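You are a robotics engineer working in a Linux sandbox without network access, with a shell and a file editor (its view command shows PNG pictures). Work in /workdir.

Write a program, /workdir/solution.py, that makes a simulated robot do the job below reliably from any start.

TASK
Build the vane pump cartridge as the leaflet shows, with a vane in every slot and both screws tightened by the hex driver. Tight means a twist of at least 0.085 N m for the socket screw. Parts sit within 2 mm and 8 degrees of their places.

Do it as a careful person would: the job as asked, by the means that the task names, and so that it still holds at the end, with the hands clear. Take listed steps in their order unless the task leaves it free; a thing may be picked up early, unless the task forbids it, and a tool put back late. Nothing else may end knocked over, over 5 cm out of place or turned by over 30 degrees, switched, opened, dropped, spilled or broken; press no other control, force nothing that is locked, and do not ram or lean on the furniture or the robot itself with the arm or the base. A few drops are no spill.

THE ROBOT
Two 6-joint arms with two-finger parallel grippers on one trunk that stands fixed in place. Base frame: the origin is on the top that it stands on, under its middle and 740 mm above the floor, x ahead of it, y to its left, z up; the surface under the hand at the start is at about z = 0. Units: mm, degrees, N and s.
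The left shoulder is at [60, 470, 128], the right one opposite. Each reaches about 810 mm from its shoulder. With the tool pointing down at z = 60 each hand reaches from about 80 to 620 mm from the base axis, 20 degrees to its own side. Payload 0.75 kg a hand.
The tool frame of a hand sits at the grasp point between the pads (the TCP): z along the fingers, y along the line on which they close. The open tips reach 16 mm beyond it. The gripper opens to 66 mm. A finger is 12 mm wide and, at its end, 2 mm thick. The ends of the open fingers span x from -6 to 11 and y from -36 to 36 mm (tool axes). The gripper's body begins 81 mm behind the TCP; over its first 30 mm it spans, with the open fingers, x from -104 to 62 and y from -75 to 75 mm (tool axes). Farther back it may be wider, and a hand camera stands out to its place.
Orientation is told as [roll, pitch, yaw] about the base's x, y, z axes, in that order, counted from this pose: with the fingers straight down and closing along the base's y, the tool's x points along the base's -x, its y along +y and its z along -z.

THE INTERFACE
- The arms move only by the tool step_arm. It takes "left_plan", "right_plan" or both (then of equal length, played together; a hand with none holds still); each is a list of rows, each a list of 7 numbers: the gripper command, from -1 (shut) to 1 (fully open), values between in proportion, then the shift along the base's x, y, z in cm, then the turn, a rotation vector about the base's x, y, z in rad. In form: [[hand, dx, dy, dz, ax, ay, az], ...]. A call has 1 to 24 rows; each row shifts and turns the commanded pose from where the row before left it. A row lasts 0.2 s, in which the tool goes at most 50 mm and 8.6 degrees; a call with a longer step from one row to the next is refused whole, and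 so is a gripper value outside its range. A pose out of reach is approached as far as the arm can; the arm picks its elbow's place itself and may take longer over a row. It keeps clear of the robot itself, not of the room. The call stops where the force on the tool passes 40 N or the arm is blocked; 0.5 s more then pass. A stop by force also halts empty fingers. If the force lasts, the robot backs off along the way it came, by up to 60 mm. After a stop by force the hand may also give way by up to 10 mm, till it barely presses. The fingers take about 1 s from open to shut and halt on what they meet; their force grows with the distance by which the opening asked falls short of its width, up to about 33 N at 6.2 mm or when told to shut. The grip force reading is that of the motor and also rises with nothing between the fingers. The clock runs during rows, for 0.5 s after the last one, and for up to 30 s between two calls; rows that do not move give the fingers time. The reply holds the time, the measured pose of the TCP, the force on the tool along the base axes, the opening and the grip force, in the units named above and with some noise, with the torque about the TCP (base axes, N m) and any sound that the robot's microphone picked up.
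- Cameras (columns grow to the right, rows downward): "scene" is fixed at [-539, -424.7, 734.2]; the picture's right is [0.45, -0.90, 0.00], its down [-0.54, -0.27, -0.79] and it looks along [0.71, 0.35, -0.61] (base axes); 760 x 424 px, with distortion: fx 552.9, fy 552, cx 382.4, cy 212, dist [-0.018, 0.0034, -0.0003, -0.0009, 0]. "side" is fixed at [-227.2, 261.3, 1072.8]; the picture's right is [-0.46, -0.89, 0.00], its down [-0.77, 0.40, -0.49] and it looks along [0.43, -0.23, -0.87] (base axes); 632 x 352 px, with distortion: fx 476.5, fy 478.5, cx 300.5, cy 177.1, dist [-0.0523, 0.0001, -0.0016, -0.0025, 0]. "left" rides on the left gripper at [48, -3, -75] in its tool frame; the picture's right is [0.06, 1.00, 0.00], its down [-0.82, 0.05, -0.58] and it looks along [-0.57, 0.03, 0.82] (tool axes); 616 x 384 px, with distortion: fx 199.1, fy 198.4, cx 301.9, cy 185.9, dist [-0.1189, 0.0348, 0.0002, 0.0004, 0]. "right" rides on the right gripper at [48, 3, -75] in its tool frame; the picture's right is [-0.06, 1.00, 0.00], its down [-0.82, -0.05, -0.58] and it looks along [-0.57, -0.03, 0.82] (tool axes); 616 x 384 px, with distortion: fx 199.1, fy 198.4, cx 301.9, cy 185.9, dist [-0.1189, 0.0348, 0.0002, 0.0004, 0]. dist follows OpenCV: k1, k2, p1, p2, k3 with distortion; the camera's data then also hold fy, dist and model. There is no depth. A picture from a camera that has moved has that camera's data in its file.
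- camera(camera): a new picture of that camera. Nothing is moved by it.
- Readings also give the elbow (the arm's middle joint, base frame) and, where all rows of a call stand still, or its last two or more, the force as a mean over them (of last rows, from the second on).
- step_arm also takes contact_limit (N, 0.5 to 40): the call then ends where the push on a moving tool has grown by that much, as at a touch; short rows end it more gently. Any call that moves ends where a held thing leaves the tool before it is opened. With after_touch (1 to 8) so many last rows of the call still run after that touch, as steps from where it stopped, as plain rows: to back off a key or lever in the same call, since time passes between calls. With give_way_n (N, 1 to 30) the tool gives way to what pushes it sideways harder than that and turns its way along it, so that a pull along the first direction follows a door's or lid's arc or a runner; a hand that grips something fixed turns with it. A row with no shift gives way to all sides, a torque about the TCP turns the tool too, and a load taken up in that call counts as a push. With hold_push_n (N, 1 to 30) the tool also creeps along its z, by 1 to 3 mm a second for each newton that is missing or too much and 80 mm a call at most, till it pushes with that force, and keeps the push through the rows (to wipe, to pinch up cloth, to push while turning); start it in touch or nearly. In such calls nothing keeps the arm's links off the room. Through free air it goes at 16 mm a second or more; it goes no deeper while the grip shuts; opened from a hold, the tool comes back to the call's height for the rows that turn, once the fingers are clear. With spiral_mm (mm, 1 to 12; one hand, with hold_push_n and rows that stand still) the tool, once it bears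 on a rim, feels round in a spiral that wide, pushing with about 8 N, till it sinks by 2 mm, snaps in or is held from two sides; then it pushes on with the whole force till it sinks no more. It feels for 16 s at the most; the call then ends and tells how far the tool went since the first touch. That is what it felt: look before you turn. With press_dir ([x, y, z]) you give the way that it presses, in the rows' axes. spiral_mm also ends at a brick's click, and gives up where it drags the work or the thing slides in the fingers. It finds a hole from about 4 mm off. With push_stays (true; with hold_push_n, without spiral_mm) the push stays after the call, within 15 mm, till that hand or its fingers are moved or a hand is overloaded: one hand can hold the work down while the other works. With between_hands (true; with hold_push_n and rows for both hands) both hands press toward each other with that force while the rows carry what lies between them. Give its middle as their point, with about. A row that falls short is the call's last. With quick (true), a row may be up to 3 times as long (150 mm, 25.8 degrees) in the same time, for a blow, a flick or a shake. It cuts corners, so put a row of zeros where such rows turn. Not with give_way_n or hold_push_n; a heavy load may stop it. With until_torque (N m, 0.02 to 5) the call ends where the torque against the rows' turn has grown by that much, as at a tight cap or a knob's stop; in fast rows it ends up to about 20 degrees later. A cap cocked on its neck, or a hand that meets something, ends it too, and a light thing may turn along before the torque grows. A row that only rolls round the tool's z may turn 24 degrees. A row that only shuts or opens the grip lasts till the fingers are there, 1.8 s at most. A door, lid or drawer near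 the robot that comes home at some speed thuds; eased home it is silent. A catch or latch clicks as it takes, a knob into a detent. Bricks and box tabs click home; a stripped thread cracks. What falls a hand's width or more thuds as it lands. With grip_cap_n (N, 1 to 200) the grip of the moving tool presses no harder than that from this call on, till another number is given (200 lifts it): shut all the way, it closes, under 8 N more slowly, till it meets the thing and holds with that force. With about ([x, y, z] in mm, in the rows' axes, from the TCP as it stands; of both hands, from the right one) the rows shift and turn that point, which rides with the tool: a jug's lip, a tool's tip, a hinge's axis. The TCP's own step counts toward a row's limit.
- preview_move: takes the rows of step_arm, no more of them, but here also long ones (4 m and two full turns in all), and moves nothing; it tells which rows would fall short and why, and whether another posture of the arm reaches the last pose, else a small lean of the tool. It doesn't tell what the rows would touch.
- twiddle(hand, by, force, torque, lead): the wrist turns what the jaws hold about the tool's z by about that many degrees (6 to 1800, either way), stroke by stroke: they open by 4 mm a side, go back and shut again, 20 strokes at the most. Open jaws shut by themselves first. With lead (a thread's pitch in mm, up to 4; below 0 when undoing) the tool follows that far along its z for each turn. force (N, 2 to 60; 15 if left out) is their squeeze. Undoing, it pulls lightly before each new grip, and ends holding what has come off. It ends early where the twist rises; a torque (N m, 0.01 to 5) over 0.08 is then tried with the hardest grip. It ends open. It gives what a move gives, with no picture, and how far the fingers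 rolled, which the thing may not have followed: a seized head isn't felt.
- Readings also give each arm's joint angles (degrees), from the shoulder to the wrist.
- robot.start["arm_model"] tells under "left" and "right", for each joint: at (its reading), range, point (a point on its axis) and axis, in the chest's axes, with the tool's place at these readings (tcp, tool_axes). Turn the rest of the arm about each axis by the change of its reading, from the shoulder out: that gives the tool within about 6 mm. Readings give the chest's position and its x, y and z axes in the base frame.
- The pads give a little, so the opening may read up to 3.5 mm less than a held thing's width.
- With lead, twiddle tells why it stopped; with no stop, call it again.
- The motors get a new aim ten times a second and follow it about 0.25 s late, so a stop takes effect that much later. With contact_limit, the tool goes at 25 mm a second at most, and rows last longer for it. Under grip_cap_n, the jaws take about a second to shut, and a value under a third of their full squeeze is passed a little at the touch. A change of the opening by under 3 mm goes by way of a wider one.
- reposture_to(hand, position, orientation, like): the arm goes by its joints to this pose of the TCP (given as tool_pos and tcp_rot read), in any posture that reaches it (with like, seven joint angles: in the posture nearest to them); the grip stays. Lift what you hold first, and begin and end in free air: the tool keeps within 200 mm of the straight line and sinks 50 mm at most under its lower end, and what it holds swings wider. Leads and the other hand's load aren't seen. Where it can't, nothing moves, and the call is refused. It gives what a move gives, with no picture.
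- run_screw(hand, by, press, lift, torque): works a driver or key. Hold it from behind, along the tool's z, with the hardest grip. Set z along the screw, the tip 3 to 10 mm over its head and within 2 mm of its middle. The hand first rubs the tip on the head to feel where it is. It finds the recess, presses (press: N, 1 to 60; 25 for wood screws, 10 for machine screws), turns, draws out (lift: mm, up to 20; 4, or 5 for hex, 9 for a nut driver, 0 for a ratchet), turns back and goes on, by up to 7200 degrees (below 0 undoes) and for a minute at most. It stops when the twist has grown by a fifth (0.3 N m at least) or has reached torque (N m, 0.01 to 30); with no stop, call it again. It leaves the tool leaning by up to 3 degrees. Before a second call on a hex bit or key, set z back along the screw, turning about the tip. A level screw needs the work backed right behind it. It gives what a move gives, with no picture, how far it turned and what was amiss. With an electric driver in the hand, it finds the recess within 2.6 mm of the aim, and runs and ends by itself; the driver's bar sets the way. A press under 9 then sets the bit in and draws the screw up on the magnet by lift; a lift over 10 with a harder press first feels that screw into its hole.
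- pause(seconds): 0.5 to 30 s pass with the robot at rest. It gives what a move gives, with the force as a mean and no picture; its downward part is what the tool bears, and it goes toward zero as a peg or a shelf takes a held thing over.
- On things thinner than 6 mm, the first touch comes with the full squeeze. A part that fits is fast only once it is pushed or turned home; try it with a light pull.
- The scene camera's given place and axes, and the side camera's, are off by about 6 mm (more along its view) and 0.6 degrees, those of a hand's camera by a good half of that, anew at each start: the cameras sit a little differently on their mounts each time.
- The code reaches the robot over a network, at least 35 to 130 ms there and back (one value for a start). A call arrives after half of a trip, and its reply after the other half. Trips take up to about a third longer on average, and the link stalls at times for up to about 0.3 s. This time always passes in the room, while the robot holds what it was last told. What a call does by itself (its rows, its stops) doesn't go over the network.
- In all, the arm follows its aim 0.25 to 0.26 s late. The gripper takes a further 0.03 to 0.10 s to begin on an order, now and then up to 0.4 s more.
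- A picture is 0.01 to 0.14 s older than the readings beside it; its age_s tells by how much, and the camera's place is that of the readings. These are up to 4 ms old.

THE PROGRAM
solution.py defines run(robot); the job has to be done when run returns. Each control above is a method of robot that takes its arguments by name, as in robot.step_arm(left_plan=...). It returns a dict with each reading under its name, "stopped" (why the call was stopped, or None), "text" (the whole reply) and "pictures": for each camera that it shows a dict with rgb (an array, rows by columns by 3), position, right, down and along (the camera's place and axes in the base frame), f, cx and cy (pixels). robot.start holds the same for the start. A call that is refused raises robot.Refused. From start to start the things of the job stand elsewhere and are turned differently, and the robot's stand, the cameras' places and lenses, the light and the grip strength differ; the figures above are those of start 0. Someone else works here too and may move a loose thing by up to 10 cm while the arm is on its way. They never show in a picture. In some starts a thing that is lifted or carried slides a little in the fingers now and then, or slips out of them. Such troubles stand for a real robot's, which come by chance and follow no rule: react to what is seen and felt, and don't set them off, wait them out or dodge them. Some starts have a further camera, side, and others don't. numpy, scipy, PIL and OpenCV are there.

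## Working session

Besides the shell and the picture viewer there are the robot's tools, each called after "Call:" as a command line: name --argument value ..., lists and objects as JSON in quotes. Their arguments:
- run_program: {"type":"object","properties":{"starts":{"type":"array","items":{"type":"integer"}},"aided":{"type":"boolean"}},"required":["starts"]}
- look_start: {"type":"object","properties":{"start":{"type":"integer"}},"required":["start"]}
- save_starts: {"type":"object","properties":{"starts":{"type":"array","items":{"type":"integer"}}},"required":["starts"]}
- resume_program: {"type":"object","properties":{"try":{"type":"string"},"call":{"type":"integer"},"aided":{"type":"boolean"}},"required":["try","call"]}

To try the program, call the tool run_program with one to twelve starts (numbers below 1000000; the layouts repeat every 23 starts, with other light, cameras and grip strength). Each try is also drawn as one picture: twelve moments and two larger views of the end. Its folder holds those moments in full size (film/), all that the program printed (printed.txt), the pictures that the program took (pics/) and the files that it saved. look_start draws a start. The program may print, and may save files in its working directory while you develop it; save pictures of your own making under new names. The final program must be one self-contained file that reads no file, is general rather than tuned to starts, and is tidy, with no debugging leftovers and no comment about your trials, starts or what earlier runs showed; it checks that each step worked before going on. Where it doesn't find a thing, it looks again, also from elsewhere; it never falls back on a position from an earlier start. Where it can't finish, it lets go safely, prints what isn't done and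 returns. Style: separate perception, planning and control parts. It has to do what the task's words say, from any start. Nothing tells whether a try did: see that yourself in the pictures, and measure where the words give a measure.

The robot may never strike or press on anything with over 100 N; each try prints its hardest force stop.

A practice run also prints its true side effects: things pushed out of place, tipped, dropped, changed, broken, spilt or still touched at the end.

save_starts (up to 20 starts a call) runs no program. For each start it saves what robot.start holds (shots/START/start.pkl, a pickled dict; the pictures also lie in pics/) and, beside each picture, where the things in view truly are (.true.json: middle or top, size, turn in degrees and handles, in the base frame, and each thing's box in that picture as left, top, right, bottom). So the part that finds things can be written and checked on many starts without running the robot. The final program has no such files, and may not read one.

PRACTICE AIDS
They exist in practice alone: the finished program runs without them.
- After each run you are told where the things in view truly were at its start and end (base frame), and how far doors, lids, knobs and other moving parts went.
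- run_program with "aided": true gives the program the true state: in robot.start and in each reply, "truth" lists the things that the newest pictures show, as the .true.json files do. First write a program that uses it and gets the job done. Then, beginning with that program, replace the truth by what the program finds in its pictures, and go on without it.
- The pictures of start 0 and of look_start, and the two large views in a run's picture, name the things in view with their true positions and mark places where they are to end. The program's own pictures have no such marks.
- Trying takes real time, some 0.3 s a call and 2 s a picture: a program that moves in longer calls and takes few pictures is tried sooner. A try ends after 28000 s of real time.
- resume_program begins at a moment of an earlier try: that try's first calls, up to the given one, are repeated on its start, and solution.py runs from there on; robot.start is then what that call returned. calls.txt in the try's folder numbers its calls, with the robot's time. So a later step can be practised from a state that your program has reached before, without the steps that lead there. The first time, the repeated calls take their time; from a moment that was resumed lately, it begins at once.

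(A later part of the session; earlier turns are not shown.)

```bash
cd /workdir && sed -n 1,420p src/g_job.py
```

```text
# ============================================================================
# THE JOB
# ============================================================================

LEAFLET = [("pin", 2), ("rotor", 1), ("cam ring", 1), ("vane", 10), ("top plate", 1), ("screw", 2)]
COVERS = ("cam ring", "top plate")  # these hide the cartridge from the hand that fits them
ATTEMPTS = 8
HOVER = 4.5
DITHER = [polar(0.5 * np.sqrt(max(0, k - 1)), 137.5 * k) for k in range(7)]  # shifts for one try after another
MOST_GRIPS, MOST_STROKES, MOST_MISSES = 6, 30, 7  # for a screw, for a grip, and in a row
DRIVER_PUSH = 5.0  # N
LOOSE_FLOOR = PORT_HEIGHT + SCREW_LENGTH - 1.5  # the height of the bit's tip, pressed into a loose screw
TIGHT_FLOOR = LOOSE_FLOOR - 5.0
THREAD_TURN = 360 * (LOOSE_FLOOR - TIGHT_FLOOR)  # the thread's pitch is 1 mm
TIGHT_LAG = 1.1  # the wrist trails by this much more than in free air under about 0.18 N m


class Job:
    def __init__(self, robot):
        self.link = Link(robot)
        self.arms = {side: Arm(self.link, side) for side in SHOULDERS}
        self.bench = Bench()
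        self.place_of_work = None
        self.missing = []  # things to look for before going on
        self.balked = Counter()  # failed tries at the step in hand, by grip
        self.rolled = [0.0, 0.0]  # how far the driver has turned on each screw
        self.floors = [LOOSE_FLOOR, LOOSE_FLOOR]  # how low the bit last sat in each screw
        self.free_lag = 0.0  # by how much the driver's wrist trails in free air

    # ---- seeing ------------------------------------------------------------

    @staticmethod
    def picture(arm, measure_rod=False):
        """A new picture with the hand masked; it also tells how the hand holds its load."""
        picture = Picture(arm.shoot(), arm.tool @ arm.mount, arm.stance(arm.tool))
        held = arm.held
        picture.hide_fingers(arm.tool, arm.opening + (3 if held and held.name == "hex driver" else 0))
        if held:
            if held.name in DISC_SIZES:
                held.pose, held.measured = held_disc(picture, held.name, held.pose)
            elif measure_rod:
                held.pose, held.measured = RODS[held.name](picture, held.pose)
            picture.held = dict(vars(held))  # dev
            hide_held(picture, held.name, held.pose)
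        return picture

    def look(self, arm, name, measure_rod=False):
        """Gives a new picture and the thing's pose in it, or None where it does not show."""
        picture = self.picture(arm, measure_rod)
        before = self.bench.pose(name)
        fit = self.bench.track(picture, name)
        if fit is None:
            return None
        if apart(before, self.bench.pose(name), 25, 12):
            raise Setback(f"the {name} has been moved")
        if name == "port plate" and self.bench.built["rotor"] and not self.bench.built["top plate"]:
            self.bench.track_rotor(picture, fit.pose, 0.4 if arm.held else 1.0)
        return picture, fit.pose

    def sights(self, arm, name, views, measure_rod=False):
        """Goes through views, given in a thing's frame and easy ones first; yields those that show it."""
        self.bench.places[name].loosen(0.7, 0.7)
        planner, pose, loaded = Planner(self.bench, name), self.bench.pose(name), bool(arm.stance(arm.tool).load)
        tightness = [planner.tightness(arm.side, pose @ view, arm.body, loaded) for view in views]
        seen = None
        for number in np.argsort(tightness, kind="stable")[:3]:
            if seen and tightness[number] > 0.02:
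                break
            for _ in range(3):
                goal = self.goal(arm, name, views[number])
                wary = self.bench.is_strange(arm.stance(goal), name)
                goal = in_reach(arm.side, raised(goal, 12 * wary))
                if norm((goal - arm.tool)[:3, 3]) > 160 or abs(goal - arm.tool)[2, 3] > 70:
                    self.travel(arm, raised(goal, 14))
                arm.settle(goal, 2.5, 3)
                seen = self.look(arm, name, measure_rod)
                if not seen or not (wary or apart(goal, self.goal(arm, name, views[number]), 6, 3)):
                    break
            if seen:
                yield seen

    def sight(self, arm, name, views, wanted=1, measure_rod=False):
        """Looks at a thing till it has shown in enough of the views, and a held rod too if that is asked."""
        count = 0
        for count, _ in enumerate(self.sights(arm, name, views, measure_rod), 1):
            if count >= wanted and (not measure_rod or arm.held.measured):
                break
        if not count:
            raise Lost(name)

    def view_from(self, arm, pose):
        self.travel(arm, pose)
        if not arm.held and arm.opening < FULL_OPENING - 2:
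            arm.grip(FULL_OPENING)
        return self.picture(arm)

    def calibrate(self):
        """Finds where each camera sits on its hand."""
        for arm in self.arms.values():
            arm.follow([in_reach(arm.side, raised(arm.aim, max(0, 225 - arm.aim[2, 3]))), survey_poses(arm.side)[0]])
        for arm in self.arms.values():
            for pose in survey_poses(arm.side):
                self.travel(arm, pose)
                shots = []
                for opening in (FULL_OPENING, 20):
                    arm.grip(opening)
                    shots.append((arm.shoot(), arm.opening))
                mount = fit_mount(arm.side, shots)
                if mount is not None:
                    arm.mount = mount
                    break
            else:
                raise Trouble(f"the {arm.side} camera does not show its fingers")

    def survey(self, names=THINGS):
        """Looks over the whole bench for things, and again from elsewhere for those not found."""
        for second_round in (False, True):
            pictures = [self.view_from(arm, pose) for arm in self.arms.values()
                        for pose in survey_poses(arm.side, second_round)]
            names = [name for name in names if not self.bench.find(pictures, name)]
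            if not names:
                return
        raise Trouble(f"the {names[0]} is nowhere to be seen")

    def search(self, name):
        """Looks for a thing from above its last place, then all over the bench."""
        pose = self.bench.pose(name)
        arm = self.holder() or self.arms[nearest_side(pose)]
        planner, views = Planner(self.bench), search_poses(arm.side, pose, self.bench.has_fallen(name))
        for view in sorted(views, key=lambda view: planner.tightness(arm.side, view, hand_points(FULL_OPENING)))[:2]:
            if self.bench.find([self.view_from(arm, view)], name):
                return
        if self.bench.has_fallen(name):
            self.bench.places[name] = Place(flattened(pose))
        self.survey([name])

    # ---- moving ------------------------------------------------------------

    def holder(self):
        return next((arm for arm in self.arms.values() if arm.held), None)

    def park(self, arm):
        if abs(arm.tool[1, 3]) < 320 or arm.tool[2, 3] < 190:
            self.move(arm, rest_pose(arm.side))

    def move(self, arm, goal):
        sag = 7 if arm.stance(goal).load else 0
        arm.follow([raised(pose, sag) for pose in Planner(self.bench).way(arm.side, arm.tool, goal, arm.body)])

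    def travel(self, arm, goal):
        """Moves an arm, once the other one is out of its way."""
        for other in self.arms.values():
            if other is not arm:
                self.park(other)
        self.move(arm, goal)

    def goal(self, arm, name, local):
        """What the arm must read to stand at a pose that is given in a thing's frame."""
        tool = self.bench.places[name].pose @ local
        for _ in range(2):
            tool = self.bench.expect(arm.stance(tool), name)[0] @ local
        return tool

    def costs(self, arm, name, options, opening, taken=None):
        """How awkward each tool pose, given in a thing's frame, is for the arm."""
        planner, body, pose = Planner(self.bench, name, taken), hand_points(opening), self.bench.pose(name)
        return np.array([planner.cost(arm.side, pose @ local, body)
                         + 0.01 * abs(swing(arm.side, arm.tool, pose @ local))
                         + view_cost(local) * (name in ("port plate", "screw block")) for local in options])

    # ---- taking and putting --------------------------------------------------

    def choose_grip(self, kind, source, socket, later_seats):
        """The handiest arm and grip for taking a part, and for fitting it in one of its seats."""
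        handling = HANDLING[kind]
        grips, options = handling.grips + handling.spare_grips, []
        for arm in self.arms.values():
            costs = self.costs(arm, source, [socket @ grip for grip in grips], handling.opening)
            costs += 25 * (arm.side != nearest_side(self.bench.pose(source)))
            costs[len(handling.grips):] += 12
            for number, (cost, grip) in enumerate(zip(costs, grips)):
                if later_seats and cost < NO_WAY:
                    ends = [raised(seat, handling.mouth - handling.plunge) @ grip for seat in later_seats]
                    cost += self.costs(arm, "port plate", ends, handling.opening, kind).min()
                options.append((cost + 15 * self.balked[kind, arm.side, number], arm.side, number))
        cost, side, number = min(options)
        say(' TAKE', kind, side, number, round(cost))  # dev
        if cost >= NO_WAY:
            raise Trouble(f"the {kind} is out of reach")
        self.balked[kind, side, number] += 1
        return self.arms[side], grips[number]

    def grasp(self, kind, source, socket, later_seats=()):
        """Shuts the fingers of a hand on a part that stands at a pose in a thing; gives that arm."""
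        handling = HANDLING[kind]
        arm, grip = self.choose_grip(kind, source, socket, later_seats)
        clear = handling.height - carried(grip, (TIP_X, 0, TIP_Z))[2]
        view = raised(socket @ grip, clear + 10)
        arm.asked_opening = max(handling.opening, 50)
        self.travel(arm, self.goal(arm, source, raised(view, 14)))
        self.sight(arm, source, [view, shifted(raised(view, 20), 25, 0)])
        arm.asked_opening = handling.opening
        lined_up = arm.settle(self.goal(arm, source, raised(view, -6)), 1.0)
        goal = self.goal(arm, source, socket @ grip)
        if lined_up or not apart(arm.tool, self.goal(arm, source, raised(view, -6)), 3, 3):
            arm.settle(goal, 0.6, 12)
        if norm(step_between(arm.tool, goal)[:3]) < 3.5:
            arm.grip(0)
        say('  gripped', arm.opening, arm.reading('grip_force'), step_between(goal, arm.tool))  # dev
        self.bench.places[source].loosen(1.5, 1.5)
        if arm.asked_opening or not handling.widths[0] < arm.opening < handling.widths[1]:
            arm.grip(handling.opening)
            arm.rise(clear + 20)
            raise Setback(f"the fingers missed the {kind}")
        slip = step_between(inv(grip), inv(arm.tool) @ goal @ inv(grip)) * (1, 0, 1, 0, 1, 0)
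        arm.held = Held(kind, nudged(inv(grip), slip + SQUEEZE_SHIFT), arm.opening,
                        self.bench.homes[kind] if kind == source else socket)
        self.balked.clear()
        return arm

    def take(self, kind, later_seats=()):
        """Picks up a part, unless a hand holds it already; gives the arm that holds it."""
        if self.holder():
            return self.holder()
        if kind in DISC_SIZES:
            arm = self.grasp(kind, kind, np.eye(4), later_seats)
            del self.bench.places[kind]
            arm.rise(20, 6)
            return arm
        arm = self.grasp(kind, STOCKED_IN[kind], self.bench.stock[kind][0])
        try:
            arm.rise(HANDLING[kind].drawn + 20, 6)
        except Dropped as dropped:
            raise Setback(f"the {kind} did not come out of its block") from dropped
        self.bench.stock[kind].pop(0)
        return arm

    @staticmethod
    def let_go(arm, kind):
        handling = HANDLING[kind]
        arm.grip(min(handling.opening, arm.opening + 10))
        arm.rise(handling.height - carried(handling.grips[0], (0, 0, TIP_Z))[2] + 32)
        arm.grip(FULL_OPENING)

    def insert(self, arm, target, find_seats):
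        """Leads the held part into the handiest of its seats and lets go; gives that seat."""
        kind, handling = arm.held.name, HANDLING[arm.held.name]
        if target != "port plate":
            handling = replace(handling, mouth=handling.drawn, plunge=handling.drawn - 1, caught=0.7 * handling.drawn)
        mouth = handling.mouth
        ends = [raised(seat, mouth - handling.plunge) @ inv(arm.held.pose) for seat in find_seats()]
        costs = self.costs(arm, target, ends, handling.opening)
        say(' INSERT', kind, round(costs.min()))  # dev
        if costs.min() >= NO_WAY:
            raise Trouble(f"the place for the {kind} is out of reach")

        def seat():
            return find_seats()[costs.argmin()]

        def above(height, back=0.0, aside=0.0):
            return shifted(raised(seat(), mouth + height) @ inv(arm.held.pose), back, aside)

        lookout = max(20, SOCKET_FLOOR + PIN_LENGTH + 6 - seat()[2, 3] - mouth)  # clear of the pins and the hub
        self.travel(arm, self.goal(arm, target, above(lookout + 6)))
        sabotage(self, arm, kind)  # dev
        for misses, shift in enumerate(DITHER):
            if kind in COVERS:
                self.sight(arm, target, [above(24, *way) for way in side_views(arm.held.pose)], wanted=2)
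                arm.settle(self.goal(arm, target, above(18)), 2.5, 3)
            else:
                if kind == "hex driver":
                    self.sight(arm, target, [above(lookout, back) for back in (20, 50)], measure_rod=True)
                elif kind == "screw" and misses:
                    self.sight(arm, target, shank_views(seat(), above(lookout)), measure_rod=True)
                elif not misses:
                    self.sight(arm, target, [above(lookout), above(lookout, 40)])
                self.sight(arm, target, [above(10), above(lookout, 40)])
            goal = upright(*shift) @ self.goal(arm, target, above(HOVER))
            goal = upright(*(BIAS[kind].pop(0) if BIAS.get(kind) else (0, 0))) @ goal  # dev
            self.bench.places[target].loosen(1.5, 2)
            if self.lead_in(arm, goal, handling, way_out(kind, seat())):
                self.let_go(arm, kind)
                return seat()
            if kind in DISC_SIZES and arm.held.is_awry:
                break
        if kind in DISC_SIZES:
            self.put_back()
        raise Setback(f"the {kind} does not go in")

    def lead_in(self, arm, goal, handling, up):
        """Hovers at the goal and sinks; tells whether the held part went in, and backs off if not."""
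        part = goal @ arm.held.pose
        lined_up = arm.settle(goal, 0.45, 14) or not apart(part, arm.tool @ arm.held.pose, 1.5, 2)
        to_mouth, hover = arm.tool[2, 3] - goal[2, 3] + HOVER, arm.aim
        sunk = arm.lower(to_mouth + handling.plunge, handling.overdrive, part[:3, :3] @ up) if lined_up else 0
        if sunk > to_mouth + handling.caught and self.hangs_level(arm):
            return True
        say('  MISSED', arm.held.name, lined_up)  # dev
        note(self.picture(arm), [], 'missed')  # dev
        arm.rise(hover[2, 3] + 20 - arm.aim[2, 3])
        return False

    def hangs_level(self, arm):
        """Tells that a disc has not tipped in the fingers, as it does when it lands on a pin."""
        if arm.held.name not in COVERS:
            return True
        before, showed = arm.held.pose, arm.held.measured
        self.picture(arm)
        change = step_between(before, arm.held.pose)
        return (arm.held.measured or not showed) and norm(change[3:5]) < 4 and change[2] > -3

    def set_down(self, arm, spot):
        """Stands the held disc on the bench."""
        kind, grip = arm.held.name, inv(arm.held.pose)
        self.travel(arm, raised(spot, 30) @ grip)
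        self.bench.places[kind] = Place(spot, np.square([6.0, 4.0]))
        arm.settle(self.goal(arm, kind, raised(grip, 20)), 2.5, 3)
        arm.lower(45, HANDLING[kind].overdrive)
        self.let_go(arm, kind)
        self.sight(arm, kind, [raised(grip, 45)])

    def put_back(self):
        """Returns what a hand holds to where it was taken from."""
        arm = self.holder()
        if arm and arm.held.name in DISC_SIZES:
            self.set_down(arm, arm.held.origin)
        elif arm:
            kind, socket = arm.held.name, arm.held.origin
            turns = (0, 180) if kind == "vane" else ALL_ROUND
            self.insert(arm, STOCKED_IN[kind], lambda: [socket @ upright(yaw=turn) for turn in turns])
            self.bench.stock[kind].insert(0, socket)

    def place_plate(self):
        """Stands the port plate where both arms can work on it."""
        self.put_back()
        spot = work_spot(self.bench)
        say(' spot', self.bench.pose('port plate')[:2, 3], spot[:2, 3])  # dev
        if apart(spot, self.bench.pose("port plate"), 1, 1):
            arm = self.take("port plate")
            planner, grip = Planner(self.bench), inv(arm.held.pose)
            self.set_down(arm, min((spot, turned(spot, 180)),
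                                   key=lambda pose: planner.cost(arm.side, pose @ grip, arm.body)
                                   + 0.1 * abs(swing(arm.side, arm.tool, pose @ grip))))
        self.place_of_work = self.bench.pose("port plate")

    def slide(self, name, kind, sockets, spot):
        """Slides a thing to a spot by one of the parts that stand in it."""
        pose, planner = self.bench.pose(name), Planner(self.bench, name)
        say(' SLIDE', name, step_between(pose, spot))  # dev
        socket = min(sockets, key=lambda socket: 0.05 * abs(socket[0, 3]) + sum(
            taking_cost(planner, nearest_side(pose), kind, end @ socket) for end in (pose, spot)))
        arm = self.grasp(kind, name, socket)
        local, arm.held = socket @ inv(arm.held.pose), None
        start = self.goal(arm, name, local)
        self.bench.places[name] = Place(spot, np.square([8.0, 10.0]))
        end = nudged(arm.aim, step_between(start, self.goal(arm, name, local)))
        arm.play(glide(arm.side, raised(arm.aim, -2), raised(end, -2), 4))
        self.let_go(arm, kind)
        self.sight(arm, name, [raised(local, 40)])

    def ready_cartridge(self):
        """Draws the cartridge back to the place of work if it has been moved from there."""
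        built, pose = self.bench.built, self.bench.pose("port plate")
        turn = wrapped(yaw_of(self.place_of_work) - yaw_of(pose), 180) if built["top plate"] else 0
        spot = upright(*self.place_of_work[:3, 3], yaw_of(pose) + turn)
        if apart(spot, pose, 30, 25):
            self.put_back()
            if built["top plate"]:
                self.slide("port plate", "top plate", built["top plate"], spot)
            elif built["rotor"]:
                leading = min(built["pin"], key=lambda seat: norm((pose @ seat - spot)[:2, 3]))
                self.slide("port plate", "pin", [raised(leading, 6)], spot)
            else:
                self.slide("port plate", "port plate", [np.eye(4)], spot)

    def ready_tray(self):
        """Brings the vane block where a hand has room over it, and home again with its last vane."""
        home, pose, stock = self.bench.homes["vane block"], self.bench.pose("vane block"), self.bench.stock["vane"]
        planner, side = Planner(self.bench, "vane block"), nearest_side(pose)
        stock.sort(key=lambda socket: -taking_cost(planner, side, "vane", home @ socket))
        urge = 15 * max(0, sum(self.balked.values()) - 1)
        if len(stock) == 1 and apart(home, pose, 30, 20):
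            self.slide("vane block", "vane", stock, home)
        elif taking_cost(planner, side, "vane", pose @ stock[0]) + urge > 14:
            spot = tray_spot(self.bench, urge)
            if apart(spot, pose, 1, 1):
                self.slide("vane block", "vane", stock, spot)

    # ---- building ------------------------------------------------------------

    def fit_part(self, kind, number):
        bench = self.bench
        if len(bench.built[kind]) <= number:
            options = seats(bench, kind, number)
            if bench.has_fallen(kind) and offset(bench.pose(kind), bench.pose("port plate") @ options[0]) < 5:
                del bench.places[kind]
                bench.built[kind].append(options[0])
            else:
                self.ready_cartridge()
                if kind == "vane" and not self.holder():
                    self.ready_tray()
                arm = self.take(kind, options)
                bench.built[kind].append(self.insert(arm, "port plate", partial(seats, bench, kind, number)))
        self.inspect(kind)

    def inspect(self, kind):
        """Checks by eye that the parts of a kind sit in their seats; one that does not is pressed home."""
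        bench, plate = self.bench, None
        arm = min(self.arms.values(), key=lambda arm: norm((arm.tool - bench.pose("port plate"))[:3, 3]))
        doubtful = range(len(bench.built[kind]))
        for pressed in (False, True):
            for picture, plate in self.sights(arm, "port plate", inspection_views(bench, arm.tool)):
                doubtful = [number for number in doubtful
                            if not shows_at(picture, kind, plate @ seats(bench, kind, number)[0])]
                if kind in DOUBT and not pressed: doubtful = [len(bench.built[kind]) - 1]  # dev
                if not doubtful:
                    return
                say('  DOUBT', kind, doubtful)  # dev
            if not pressed:
                self.press_home(arm, kind, seats(bench, kind, doubtful[-1])[0])
```

```bash
cd /workdir && sed -n 420,602p src/g_job.py; cat src/f_control.py; cat mk.py
```

```text
                self.press_home(arm, kind, seats(bench, kind, doubtful[-1])[0])
        raise Lost("port plate") if plate is None else Trouble(f"a {kind} is not in its seat")

    def press_home(self, arm, kind, seat):
        """Presses a part down with the shut fingertips."""
        arm.grip(0)
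        for point in press_points(kind):
            options = [seat @ point @ grip for grip in grip_poses(0, range(0, 360, 90))]
            local = options[self.costs(arm, "port plate", options, 0).argmin()]
            self.travel(arm, self.goal(arm, "port plate", raised(local, 44)))
            arm.settle(self.goal(arm, "port plate", raised(local, 30)), 1.0)
            arm.lower(32, 5)
            arm.rise(46)
        arm.grip(FULL_OPENING)

    # ---- tightening ----------------------------------------------------------

    def stroke_start(self, arm, number):
        """The tool's yaw on the cartridge that leaves the wrist a long way to roll, and a good view."""
        planner, body, yaws = Planner(self.bench, "port plate"), hand_points(arm.opening), range(0, 360, 15)

        def has_room(yaw, height, aside):
            tool = self.goal(arm, "port plate", bit_pose(arm.held.pose, number, yaw, height, aside))
            return joint_room(arm.side, tool) > 10 and planner.room(tool, body) > 18

        free = {yaw: has_room(yaw, TIGHT_FLOOR, 0) for yaw in yaws}

        def length(yaw):
            return 15 * (sum(1 for _ in itertools.takewhile(free.get, (yaw - np.arange(0, 316, 15)) % 360)) - 1)

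        yaw = max((yaw for yaw in yaws if abs(wrapped(yaw - bearing(SCREW_HOLES[number]))) < 100),
                  key=lambda yaw: length(yaw) + 180 * has_room(yaw, TIGHT_FLOOR + 22, ROD_ASIDE))
        return yaw, length(yaw)

    def stroke(self, arm, number, length, lowest):
        """Presses the bit into the screw and turns it; tells whether the screw stood against that.

        It ends early if the tool sinks under lowest, as it does when the bit slips off the head.
        """
        arm.push(DRIVER_PUSH)
        zs = [arm.tool[:3, 3]] * 2; lags = [(0, 0)]  # dev
        done, lag = 0, 0.0
        while done < length and lag < TIGHT_LAG and arm.tool[2, 3] > lowest:
            near_seat = self.rolled[number] > THREAD_TURN - 120
            angle = min(length - done, 6 if lag > TIGHT_LAG / 2 else 14 if near_seat else 74)
            lag = arm.roll(angle, hold_push_n=DRIVER_PUSH) - self.free_lag
            lags.append((lag, arm.reading('ft_torque')[2])); zs.append(arm.tool[:3, 3])  # dev
            done += angle
            self.rolled[number] += angle
        say('  STROKE', self.rolled[number], arm.held.pose[:3, 3].round(1), 'dz', (np.array(zs)[1:, 2] - zs[0][2]).round(1)[[0, len(zs) // 2 - 1, -1]], 'lag', np.array(lags)[-4:].T.round(2).tolist(), screws())  # dev
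        arm.roll(-2 - 5 * np.clip(lag, 0, 3))
        return lag >= TIGHT_LAG

    def drive(self, arm, number):
        """Turns a screw down, stroke by stroke; tells whether it lies low and has twice stood against the wrist."""
        yaw, length = self.stroke_start(arm, number)

        def bit_at(height, aside=0.0):
            return bit_pose(arm.held.pose, number, yaw, height, aside)

        floor, trim, stands, misses = self.floors[number], np.zeros(2), 0, 0
        self.travel(arm, self.goal(arm, "port plate", bit_at(floor + 30)))
        arm.renew_command()
        self.free_lag = np.mean([arm.roll(14) for _ in range(4)])
        arm.roll(-56)
        say(' TIGHTEN', number, yaw, length, 'free %.2f' % self.free_lag)  # dev
        for _ in range(MOST_STROKES):
            arm.visit += 1
            beside = bit_at(floor + 22, ROD_ASIDE)
            self.sight(arm, "port plate", [shifted(beside, back, 0) for back in (0, -22, 22)], measure_rod=True)
            if arm.held.is_awry or misses == MOST_MISSES:
                break
            if misses or self.rolled[number] + length > THREAD_TURN:
                self.sight(arm, "port plate", [bit_at(floor + 12)])
            shift = DITHER[misses]
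            goal = upright(*trim + shift) @ self.goal(arm, "port plate", bit_at(floor + 8))
            arm.settle(goal, 0.5, 14)
            start_roll = joint_angles(arm.side, arm.sent)[5]
            stood = self.stroke(arm, number, length, goal[2, 3] - 8 - 4.5)
            reached = floor + 8 + arm.tool[2, 3] - goal[2, 3]
            say('   reached %.1f' % reached, step_between(goal, arm.tool)[:2], 'misses', misses, 'floor %.1f' % floor)  # dev
            arm.draw_back(max(20, floor + 20 - reached))
            arm.roll(start_roll - joint_angles(arm.side, arm.sent)[5])
            self.bench.places["port plate"].loosen(*((2, 3) if stood else (0.5, 0.5)))
            if stood or floor - 2.2 < reached < floor + 1.8:
                stands = stands + 1 if stood and reached < LOOSE_FLOOR - 2 else 0
                trim, misses = trim + shift / 2, 0
            else:
                misses += 1
            floor = np.clip(floor + np.clip(reached - floor, -1.5, 0.7), TIGHT_FLOOR, LOOSE_FLOOR)
            if not misses:
                self.floors[number] = floor
            if stands == 2:
                break
        return stands == 2

    def tighten(self, number):
        """Drives a screw home, taking the driver anew whenever it sits badly in the fingers."""
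        for _ in range(MOST_GRIPS):
            self.ready_cartridge()
            if self.drive(self.take("hex driver"), number):
                return
            say('  SETBACK regrip')  # dev
            self.put_back()
        raise Trouble("a screw does not get tight")

    def return_driver(self):
        self.put_back()
        pose = self.bench.pose("screw block")
        arm = self.arms[nearest_side(pose)]
        for view in search_poses(arm.side, pose, False)[:3]:
            picture = self.view_from(arm, view)
            fit = self.bench.track(picture, "screw block")
            if fit and shows_at(picture, "hex driver", fit.pose @ DRIVER_SOCKET):
                return
        raise Trouble("the driver does not show in its holder")

    # ---- the whole -----------------------------------------------------------

    def steps(self):
        return ([("find the cameras' places", self.calibrate), ("find the parts", self.survey),
                 ("stand the port plate in reach", self.place_plate)]
                + [(f"fit {kind} {number + 1} of {count}", partial(self.fit_part, kind, number))
                   for kind, count in LEAFLET for number in range(count)]
                + [(f"tighten screw {number + 1}", partial(self.tighten, number)) for number in range(2)]
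                + [("put the driver back", self.return_driver), ("bring the hands clear", self.withdraw)])

    def persist(self, step):
        """Does a step, starting it afresh after each setback."""
        reason = None
        for _ in range(ATTEMPTS):
            try:
                while self.missing:
                    self.search(self.missing[0])
                    self.missing.pop(0)
                return step()
            except Dropped as dropped:
                say('  DROPPED', dropped)  # dev
                kind, pose = dropped.args
                reason = f"the {kind} slipped out of the fingers"
                if kind not in DISC_SIZES:
                    raise Trouble(reason) from dropped
                self.bench.places[kind] = Place(flattened(pose), fallen=True)
                self.missing.append(kind)
            except Lost as lost:
                say('  LOST', lost)  # dev
                reason = f"the {lost} does not show where it was found"
                self.missing.append(str(lost))
            except Setback as setback:
                say('  SETBACK', setback)  # dev
                reason = str(setback)
        raise Trouble(reason)

    def withdraw(self):
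        for arm in self.arms.values():
            self.park(arm)

    def lay_down(self):
        """Lowers what a hand still holds till it is borne, and lets go of it there."""
        arm = self.holder()
        if arm:
            arm.lower(arm.tool[2, 3], HANDLING[arm.held.name].overdrive)
            self.let_go(arm, arm.held.name)

    def give_up(self):
        for step in (self.put_back, self.lay_down, self.withdraw):
            with suppress(Trouble, Setback):
                step()


def run(robot):
    job = Job(robot)
    steps = job.steps()
    for number, (_, step) in enumerate(steps):
        try:
            job.persist(step)
        except (Trouble, np.linalg.LinAlgError) as trouble:
            print(f"Stopped: {trouble}. Not done: {'; '.join(words for words, _ in steps[number:])}.")
            job.give_up()
            return
    print("The cartridge is built, both screws are tight and the driver is back in its holder.")


# ============================================================================
# CONTROL
# ============================================================================

FULL_OPENING = 66.0
MOST_ROWS = 24
OVERRUN = 70.0  # how far a hand goes on after it has lost its load
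ROLL_SENSE = {"left": -1, "right": 1}  # the left arm's joints read as in a mirror


def joint_lag(side, tool, heading):
    """By how much the joints trail their command, under gravity and by friction."""
    reach = norm((wrist_of(tool) - SHOULDERS[side])[:2]) / 100
    by_gravity = np.array([0, -0.3, -0.18, 0, 0.2, 0]) * (reach - 3)
    return by_gravity + heading * np.array([0, 0.18 * reach, 0.46, 0, 0.28, 0])


class Link:
    """The robot and its newest readings."""

    def __init__(self, robot):
        self.robot, self.readings = robot, dict(robot.start)

    def call(self, control, **arguments):
        try:
            reply = getattr(self.robot, control)(**arguments)
        except self.robot.Refused as refusal:
            raise Setback(f"{control} was refused: {refusal}") from refusal
        self.readings.update(reply)
        return reply


@dataclass
class Held:
    """A thing in the fingers: its pose in the tool frame, the opening that it gave, and
    where it was taken from (its socket, or its pose on the bench)."""
    name: str
    pose: np.ndarray
    width: float
    origin: np.ndarray
    measured: bool = True  # whether the last try to see its pose worked

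    @property
    def is_awry(self):
        """Tells whether a disc or the driver has slid or tipped so far that it should be taken anew."""
        tipped = np.degrees(np.arccos(min(1.0, -self.pose[2, 2])))
        tip_height = carried(inv(self.pose), (TIP_X, 0, TIP_Z))[2]
        if self.name == "hex driver":
            return tipped > 6 or not 72 < tip_height < 104
        return not self.measured or tipped > LEAN + 5 or not 1.5 < tip_height < HANDLING[self.name].height - 6.5


class Arm:
    """One arm. aim is where it is meant to be, sent its command, tool what the readings give."""

    def __init__(self, link, side):
        self.link, self.side = link, side
        self.aim = self.sent = upright(*self.tool[:3, 3], bearing(self.tool[:, 1]) - 90) @ DOWN
        self.heading = np.zeros(6)  # which way each joint last went
        self.asked_opening = FULL_OPENING
        self.mount = CAMERA_MOUNTS[side]
        self.visit = 0
        self.held = None

    def reading(self, name):
        return self.link.readings[f"{self.side}_{name}"]

    @property
    def tool(self):
        turn = Rotation.from_euler("xyz", self.reading("tcp_rot"), degrees=True)
        return frame(self.reading("tool_pos"), turn.as_rotvec(degrees=True)) @ DOWN

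    @property
    def opening(self):
        return float(self.reading("grip_width"))

    @property
    def body(self):
        """The hand and what it holds, as points in the tool frame."""
        if not self.held:
            return hand_points(max(self.opening, self.asked_opening))
        return np.vstack([hand_points(self.opening), carried(self.held.pose, np.vstack(BODIES[self.held.name]))])

    def stance(self, tool):
        load = self.held.name if self.held and self.held.name in DISC_SIZES else None
        return Stance(self.side, tool, load, self.visit)

    def shoot(self):
        return self.link.call("camera", camera=self.side)["pictures"][self.side]

    def _send(self, steps, **options):
        """Plays one row for each step of the command; tells whether all of them ran."""
        grip = 2 * self.asked_opening / FULL_OPENING - 1
        rows = [np.r_[grip, step[:3] / 10, np.radians(step[3:])].tolist() for step in steps]
        start = self.tool
        reply = self.link.call("step_arm", **{f"{self.side}_plan": rows}, **options)
        cut_short = bool(reply["stopped"]) or any("out of reach" in key for key in reply)
        if cut_short:
            self.aim = self.sent = self.tool
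        if self.held and self.opening < 0.45 * self.held.width:
            lost, self.held = self.held, None
            back = (start - self.tool)[:2, 3]
            raise Dropped(lost.name, upright(*back * OVERRUN / max(norm(back), OVERRUN)) @ self.tool @ lost.pose)
        return not cut_short

    def _advance(self, aim):
        """The step of the command that leads the tool to the next aim, the joints' lag included."""
        change = joint_angles(self.side, aim) - joint_angles(self.side, self.aim)
        if norm(change) < 1e-6:
            return np.zeros(6)
        self.heading = np.clip(self.heading + change / 0.25, -1, 1)
        lead = joint_jacobian(self.side, aim, aim[:3, 3]) @ joint_lag(self.side, aim, self.heading)
        step = step_between(self.sent, nudged(aim, lead))
        step *= min(1, 49 / (norm(step[:3]) + 1e-9), 8.5 / (norm(step[3:]) + 1e-9))
        self.aim, self.sent = aim, nudged(self.sent, step)
        return step

    def play(self, aims):
        aims = [aim for a, b in zip([self.aim] + aims, aims) for aim in eased(self.side, a, b)]
        return all(self._send([self._advance(aim) for aim in aims[first:first + MOST_ROWS]])
                   for first in range(0, len(aims), MOST_ROWS))

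    def grip(self, opening):
        self.held, self.asked_opening = None, min(opening, FULL_OPENING)
        self.play([self.aim])

    def follow(self, corners):
        """Moves through the corners, slowing at each."""
        aims = [self.aim]
        for corner in corners:
            if norm(step_between(aims[-1], corner)) > 0.5:
                aims += glide(self.side, aims[-1], corner, 30) + [corner]
        self.visit += 1
        if not self.play(aims[1:]):
            raise Setback(f"the {self.side} arm was stopped on its way")

    def rise(self, height, stride=10, up=UP):
        """Shifts the aim straight up, or down."""
        return self.play(glide(self.side, self.aim, in_reach(self.side, frame(height * up) @ self.aim), stride))

    def settle(self, goal, slack, tries=7):
        """Brings the fingertips, or the foot of what they hold, to the goal by the readings.

        Friction makes small corrections stick, so each one is a fresh descent from above.
        """
        foot = frame(self.held.pose[:3, 3] if self.held else (TIP_X, 0, TIP_Z))
        leaning = not self.held and goal[2, 2] > -0.98
        up, propped = -goal[:3, 2] if leaning else UP, 0
        for attempt in range(tries + 1):
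            miss = step_between(self.tool @ foot, goal @ foot)
            allowed = slack * (1 + 0.1 * attempt)
            if norm(miss[:2]) < allowed and abs(miss[2]) < 1 + allowed and norm(miss[3:]) < 0.6 + allowed:
                say('   settled', attempt, miss)  # dev
                return True
            propped = (propped + 1) * (miss[2] < -3 - allowed)
            if attempt == tries or propped > 2:
                break
            gain = 1.0 if attempt == 0 else np.where(abs(miss) > 3, 0.9, 0.7)
            aim = nudged(self.aim @ foot, gain * miss) @ inv(foot)
            top, *descent = (frame(height * up) @ aim for height in (20, 12, 6, 0, 0))
            if not self.play(glide(self.side, self.aim, in_reach(self.side, top), 30) + descent):
                self.rise(max(0.0, aim[2, 3] - self.aim[2, 3]) + 12)
                break
        say('   UNSETTLED', attempt, miss)  # dev
        return False

    def lower(self, depth, overdrive, up=UP):
        """Sinks by depth, or till the command has run ahead by overdrive; gives how far it sank."""
        start, sunk, pushed = self.tool[2, 3], 0.0, 0.0
        while sunk < depth - 1 and pushed - sunk < overdrive:
            step = max(2.0, min(8, depth - sunk, overdrive + 2 - (pushed - sunk)))
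            if not self.rise(-step, 3, up):
                break
            sunk, pushed = start - self.tool[2, 3], pushed + step
        say('   lowered', round(depth, 1), round(sunk, 1), round(pushed, 1), self.reading('contact_force'))  # dev
        return sunk

    def renew_command(self):
        """Gives the command afresh as a whole pose, since the sum of many rows drifts."""
        orientation = Rotation.from_matrix((self.sent @ DOWN)[:3, :3]).as_euler("xyz", degrees=True)
        self.link.call("reposture_to", hand=self.side, position=self.sent[:3, 3].tolist(),
                       orientation=orientation.tolist(), like=list(self.reading("joint angles")))

    def push(self, force, rows=5):
        """Creeps along the tool's z into touch and presses. The command must be renewed afterward."""
        self._send([np.zeros(6)] * rows, hold_push_n=force)

    def roll(self, angle, **options):
        """Rolls the wrist alone; gives by how many degrees it trails, which grows with the twist."""
        count = int(abs(angle) / 15) + 1
        step = np.r_[0, 0, 0, self.sent[:3, 2] * angle / count]
        self.aim, self.sent = self.aim @ upright(yaw=angle), self.sent @ upright(yaw=angle)
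        if not self._send([step] * count, **options):
            raise Setback(f"the {self.side} wrist was stopped")
        return joint_angles(self.side, self.sent)[5] - ROLL_SENSE[self.side] * self.reading("joint angles")[-1]

    def draw_back(self, height):
        """Rises after a push, by the readings, and renews the command there."""
        goal = self.tool[2, 3] + height
        for _ in range(4):
            if self.tool[2, 3] < goal - 4:
                self.rise(goal - self.tool[2, 3] + 4, 8)
        surplus = self.aim[2, 3] - self.tool[2, 3]
        self.aim, self.sent = raised(self.aim, -surplus), raised(self.sent, -surplus)
        self.renew_command()


import sys,glob,base64
o=dict(a.split('=') for a in sys.argv[1:])
s=''.join(open(f).read() for f in sorted(glob.glob('/workdir/src/[a-y]_*.py')))
if 'final' not in o:
    s+=open('/workdir/src/z_dev.py').read()
    s+='LAST=%s\n'%o.get('last',99)
    s+='STATE=%r\n'%(base64.b64encode(open(o['state'],'rb').read()).decode() if 'state' in o else None)
    if 'extra' in o: s+=open(o['extra']).read()
else:
    s=''.join(l for l in s.splitlines(True) if not l.rstrip().endswith('# dev'))
open('/workdir/solution.py','w').write(s.rstrip()+'\n')
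compile(s,'s','exec')
```

```bash
cd /workdir && cat dev/end3.py; cat dev/end2.py; cat src/z_dev.py; cat dev/s.sh; ls runs | tail -15
```

```text
exec(open('/workdir/dev/show.py').read().split("if __name__")[0])
import re
A=[];ID=[]
for d in sorted(glob.glob(f'/workdir/runs/{sys.argv[1]}_start*')):
    LOG,_=pickle.load(open(d+'/log.pkl','rb'));L={e[0]:e for e in LOG};kind=None
    for l in open(d+'/said.txt'):
        m=re.match(r'\s*(\d+)\s+(\S+) ?(.*)',l)
        if not m: continue
        n,w,rest=int(m[1]),m[2],m[3]
        if w=='INSERT': kind=rest.split()[0]
        if w in('settled','UNSETTLED'): h=n
        if w=='lowered' and kind=='vane' and n+3 in L:
            side='left' if 'left_plan' in L[n][2] else 'right'
            if L[n+1][3].get(side+'_grip_width',0)<8: continue
            g=lambda k,name:[t for t in L[k][3]['truth'] if t['name']==name]
            try:
                c=np.mean([t['centre'][:2] for nm in('slotted rotor','port plate','cam ring') for t in g(n,nm)],0);T=toolof(L[n][3],side)
                v0=max(g(h,'vane'),key=lambda t:t['centre'][2]);assert v0['centre'][2]>40
                V=[min(g(k,'vane'),key=lambda t:norm(np.subtract(t['centre'],v0['centre'])[:2])) for k in(h,n,n+1,n+3)]
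                assert all(norm(np.subtract(t['centre'],v0['centre'])[:2])<5 for t in V)
                u=np.subtract(v0['centre'][:2],c);u/=norm(u);br=bore_radius(bearing(u)-g(n,'port plate')[0]['yaw'])
            except Exception as e: continue
            foot=lambda k:carried(toolof(L[k][3],side),(3.4,0,28))[:2]@u
            A.append([br,np.sign(T[:2,0]@u)]+[norm(t['centre'][:2]-c) for t in V]+[V[1]['centre'][2],V[1]['tilt'],foot(n)-foot(h)]);ID.append((d[-12:],n))
A=np.array(A)
for lo,hi in((24,25),(25.6,28)):
  for s in(-1,1): B=A[(A[:,0]>=lo)&(A[:,0]<hi)&(A[:,1]==s)];print(lo,s,len(B),B[:,2:].mean(0).round(2),B[:,2:].std(0).round(2))
for i in np.where(A[:,5]>20)[0]: print(ID[i],A[i].round(1))
exec(open('/workdir/dev/show.py').read().split("if __name__")[0])
A=[]
for d in sorted(glob.glob(f'/workdir/runs/{sys.argv[1]}_start*')):
    LOG,_=pickle.load(open(d+'/log.pkl','rb'));S={}
    for n,_,_,r in LOG:
        T=r.get('truth') or [];g=lambda k:[t for t in T if t['name']==k]
        if len(g('vane'))==10 and g('slotted rotor') and g('port plate') and all(t['centre'][2]==24 for t in g('vane')):
            V=np.array([t['centre'][:2] for t in g('vane')]);c=np.mean([t['centre'][:2] for t in g('slotted rotor')+g('port plate')+g('cam ring')+g('locating pin')*(len(g('locating pin'))==2)],0)
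            S[V.tobytes()+c.tobytes()]=np.c_[norm(V-c,axis=1),[bore_radius(bearing(v-c)-g('port plate')[0]['yaw']) for v in V]]
    if S: R=np.mean(list(S.values()),0);A+=list(R);print(d[-3:],len(S),R[:,0].round(1))
A=np.array(A)
for lo in (24,25,26): B=A[(A[:,1]>=lo)&(A[:,1]<lo+1),0];print(lo,len(B),B.mean().round(2),B.std().round(2),B.min().round(1),B.max().round(1))
import pickle, base64, traceback, zlib, time, io
np.set_printoptions(suppress=True, precision=2, linewidth=250)
BIAS = {}; DOUBT = []; DROP = {}; LOG = []; NOTES = []; SAID = []
def say(*a):
    SAID.append('%4d ' % REC.n + ' '.join(map(str, a)))
class Rec:
    def __init__(s, r): s.r = r; s.start = r.start; s.Refused = r.Refused; s.n = 0; s.truth = []
    def __getattr__(s, name):
        def f(**k):
            r = getattr(s.r, name)(**k); s.n += 1
            q = {a: v for a, v in r.items() if a != 'text'}; s.truth = r.get('truth', [])
            q['pictures'] = {c: {a: v for a, v in d.items() if a != 'rgb'} for c, d in r.get('pictures', {}).items()}
            LOG.append((s.n, name, k, q))
            bad = {a: v for a, v in r.items() if v and not a.startswith(('left_', 'right_', 'chest', 'left joints', 'right joints', 'stopped ', 'stops so')) and a not in ('t', 'text', 'truth', 'pictures', 'taken')}
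            if bad: say('   !!', bad)
            return r
        return f
def sabotage(job, arm, kind):
    if DROP.get(kind):
        arm.follow([upright(*DROP[kind].pop(0)) @ arm.aim]); p = arm.tool @ arm.held.pose; arm.grip(min(66, arm.opening + 12)); raise Dropped(kind, p)
def screws(): return [(int(t['centre'][2]), int(t['yaw'])) for t in REC.truth if t['name'] in ('port plate', 'socket screw')]
def note(picture, items, tag=''):
    NOTES.append(dict(n=picture.n, tag=tag, stance=vars(picture.stance), camera=picture.camera, free=zlib.compress(np.packbits(picture.free).tobytes()), opening=picture.opening,
        held=getattr(picture, 'held', None), items=[(vars(s), p) for s, p in items]))
_pi = Picture.hide_fingers
def _hf(s, tool, opening): s.n = REC.n; s.opening = opening; _pi(s, tool, opening)
Picture.hide_fingers = _hf
class PK(pickle.Pickler):
    def persistent_id(s, o):
        if isinstance(o, Rec): return 'robot'
        if isinstance(o, type) and globals().get(o.__name__) is o: return o.__name__
class UNP(pickle.Unpickler):
    def persistent_load(s, i): return REC if i == 'robot' else globals()[i]
def dumps(o):
    b = io.BytesIO(); PK(b).dump(o); return b.getvalue()
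def slim(job):
    for k in ('pictures', 'truth', 'text'): job.link.readings.pop(k, None)
def run(robot):
    global REC
    REC = Rec(robot); first = 0; t0 = time.time(); c0 = time.process_time()
    if STATE: job, first, REC.n = UNP(io.BytesIO(zlib.decompress(base64.b64decode(STATE)))).load()
    else: job = Job(REC)
    if STATE: job.__dict__ = {**vars(Job(REC)), **vars(job)}; job.bench.__dict__ = {**vars(Bench()), **vars(job.bench)}
    if STATE:
        for o in job.bench.belief.sightings + list(job.bench.places.values()) + [q.place for q in job.bench.belief.sightings]: o.doubt = o.doubt[[0, -1]]
        if job.place_of_work is None and first > 2: job.place_of_work = job.bench.pose('port plate')
    try:
        i = words = 0; BEFORE(job)
        for i, (words, f) in enumerate(job.steps()):
            if i < first: continue
            if i >= LAST: break
            say('== step', i, words, 't', job.link.readings['t'])
            job.persist(f)
            slim(job); open('state%02d.bin' % (i + 1), 'wb').write(zlib.compress(dumps((job, i + 1, REC.n))))
        say('== end t', job.link.readings['t']); print('done', REC.n, job.link.readings['t'])
        EXTRA(job)
    except Exception as e: say(traceback.format_exc()); print('FAILED', i, words, REC.n, repr(e))
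    print('real %d cpu %d' % (time.time() - t0, time.process_time() - c0))
    open('said.txt', 'w').write('\n'.join(SAID) + '\n')
    pickle.dump((LOG, NOTES), open('log.pkl', 'wb'))
def EXTRA(job): pass
def BEFORE(job): pass
awk -v a=$2 -v b=$3 '$1>=a && $1<=b' runs/${1/s/_start}/said.txt | sed -E -e 's/ +/ /g' -e '/ look /s/\] \[.*/]/' -e 's/\[ /[/g; s/ \]/]/g' | cut -c1-${4:-130}
044_start112
044_start113
044_start114
045_start115
045_start116
045_start117
045_start118
045_start119
045_start120
045_start121
045_start122
045_start123
045_start124
045_start125
045_start126
```

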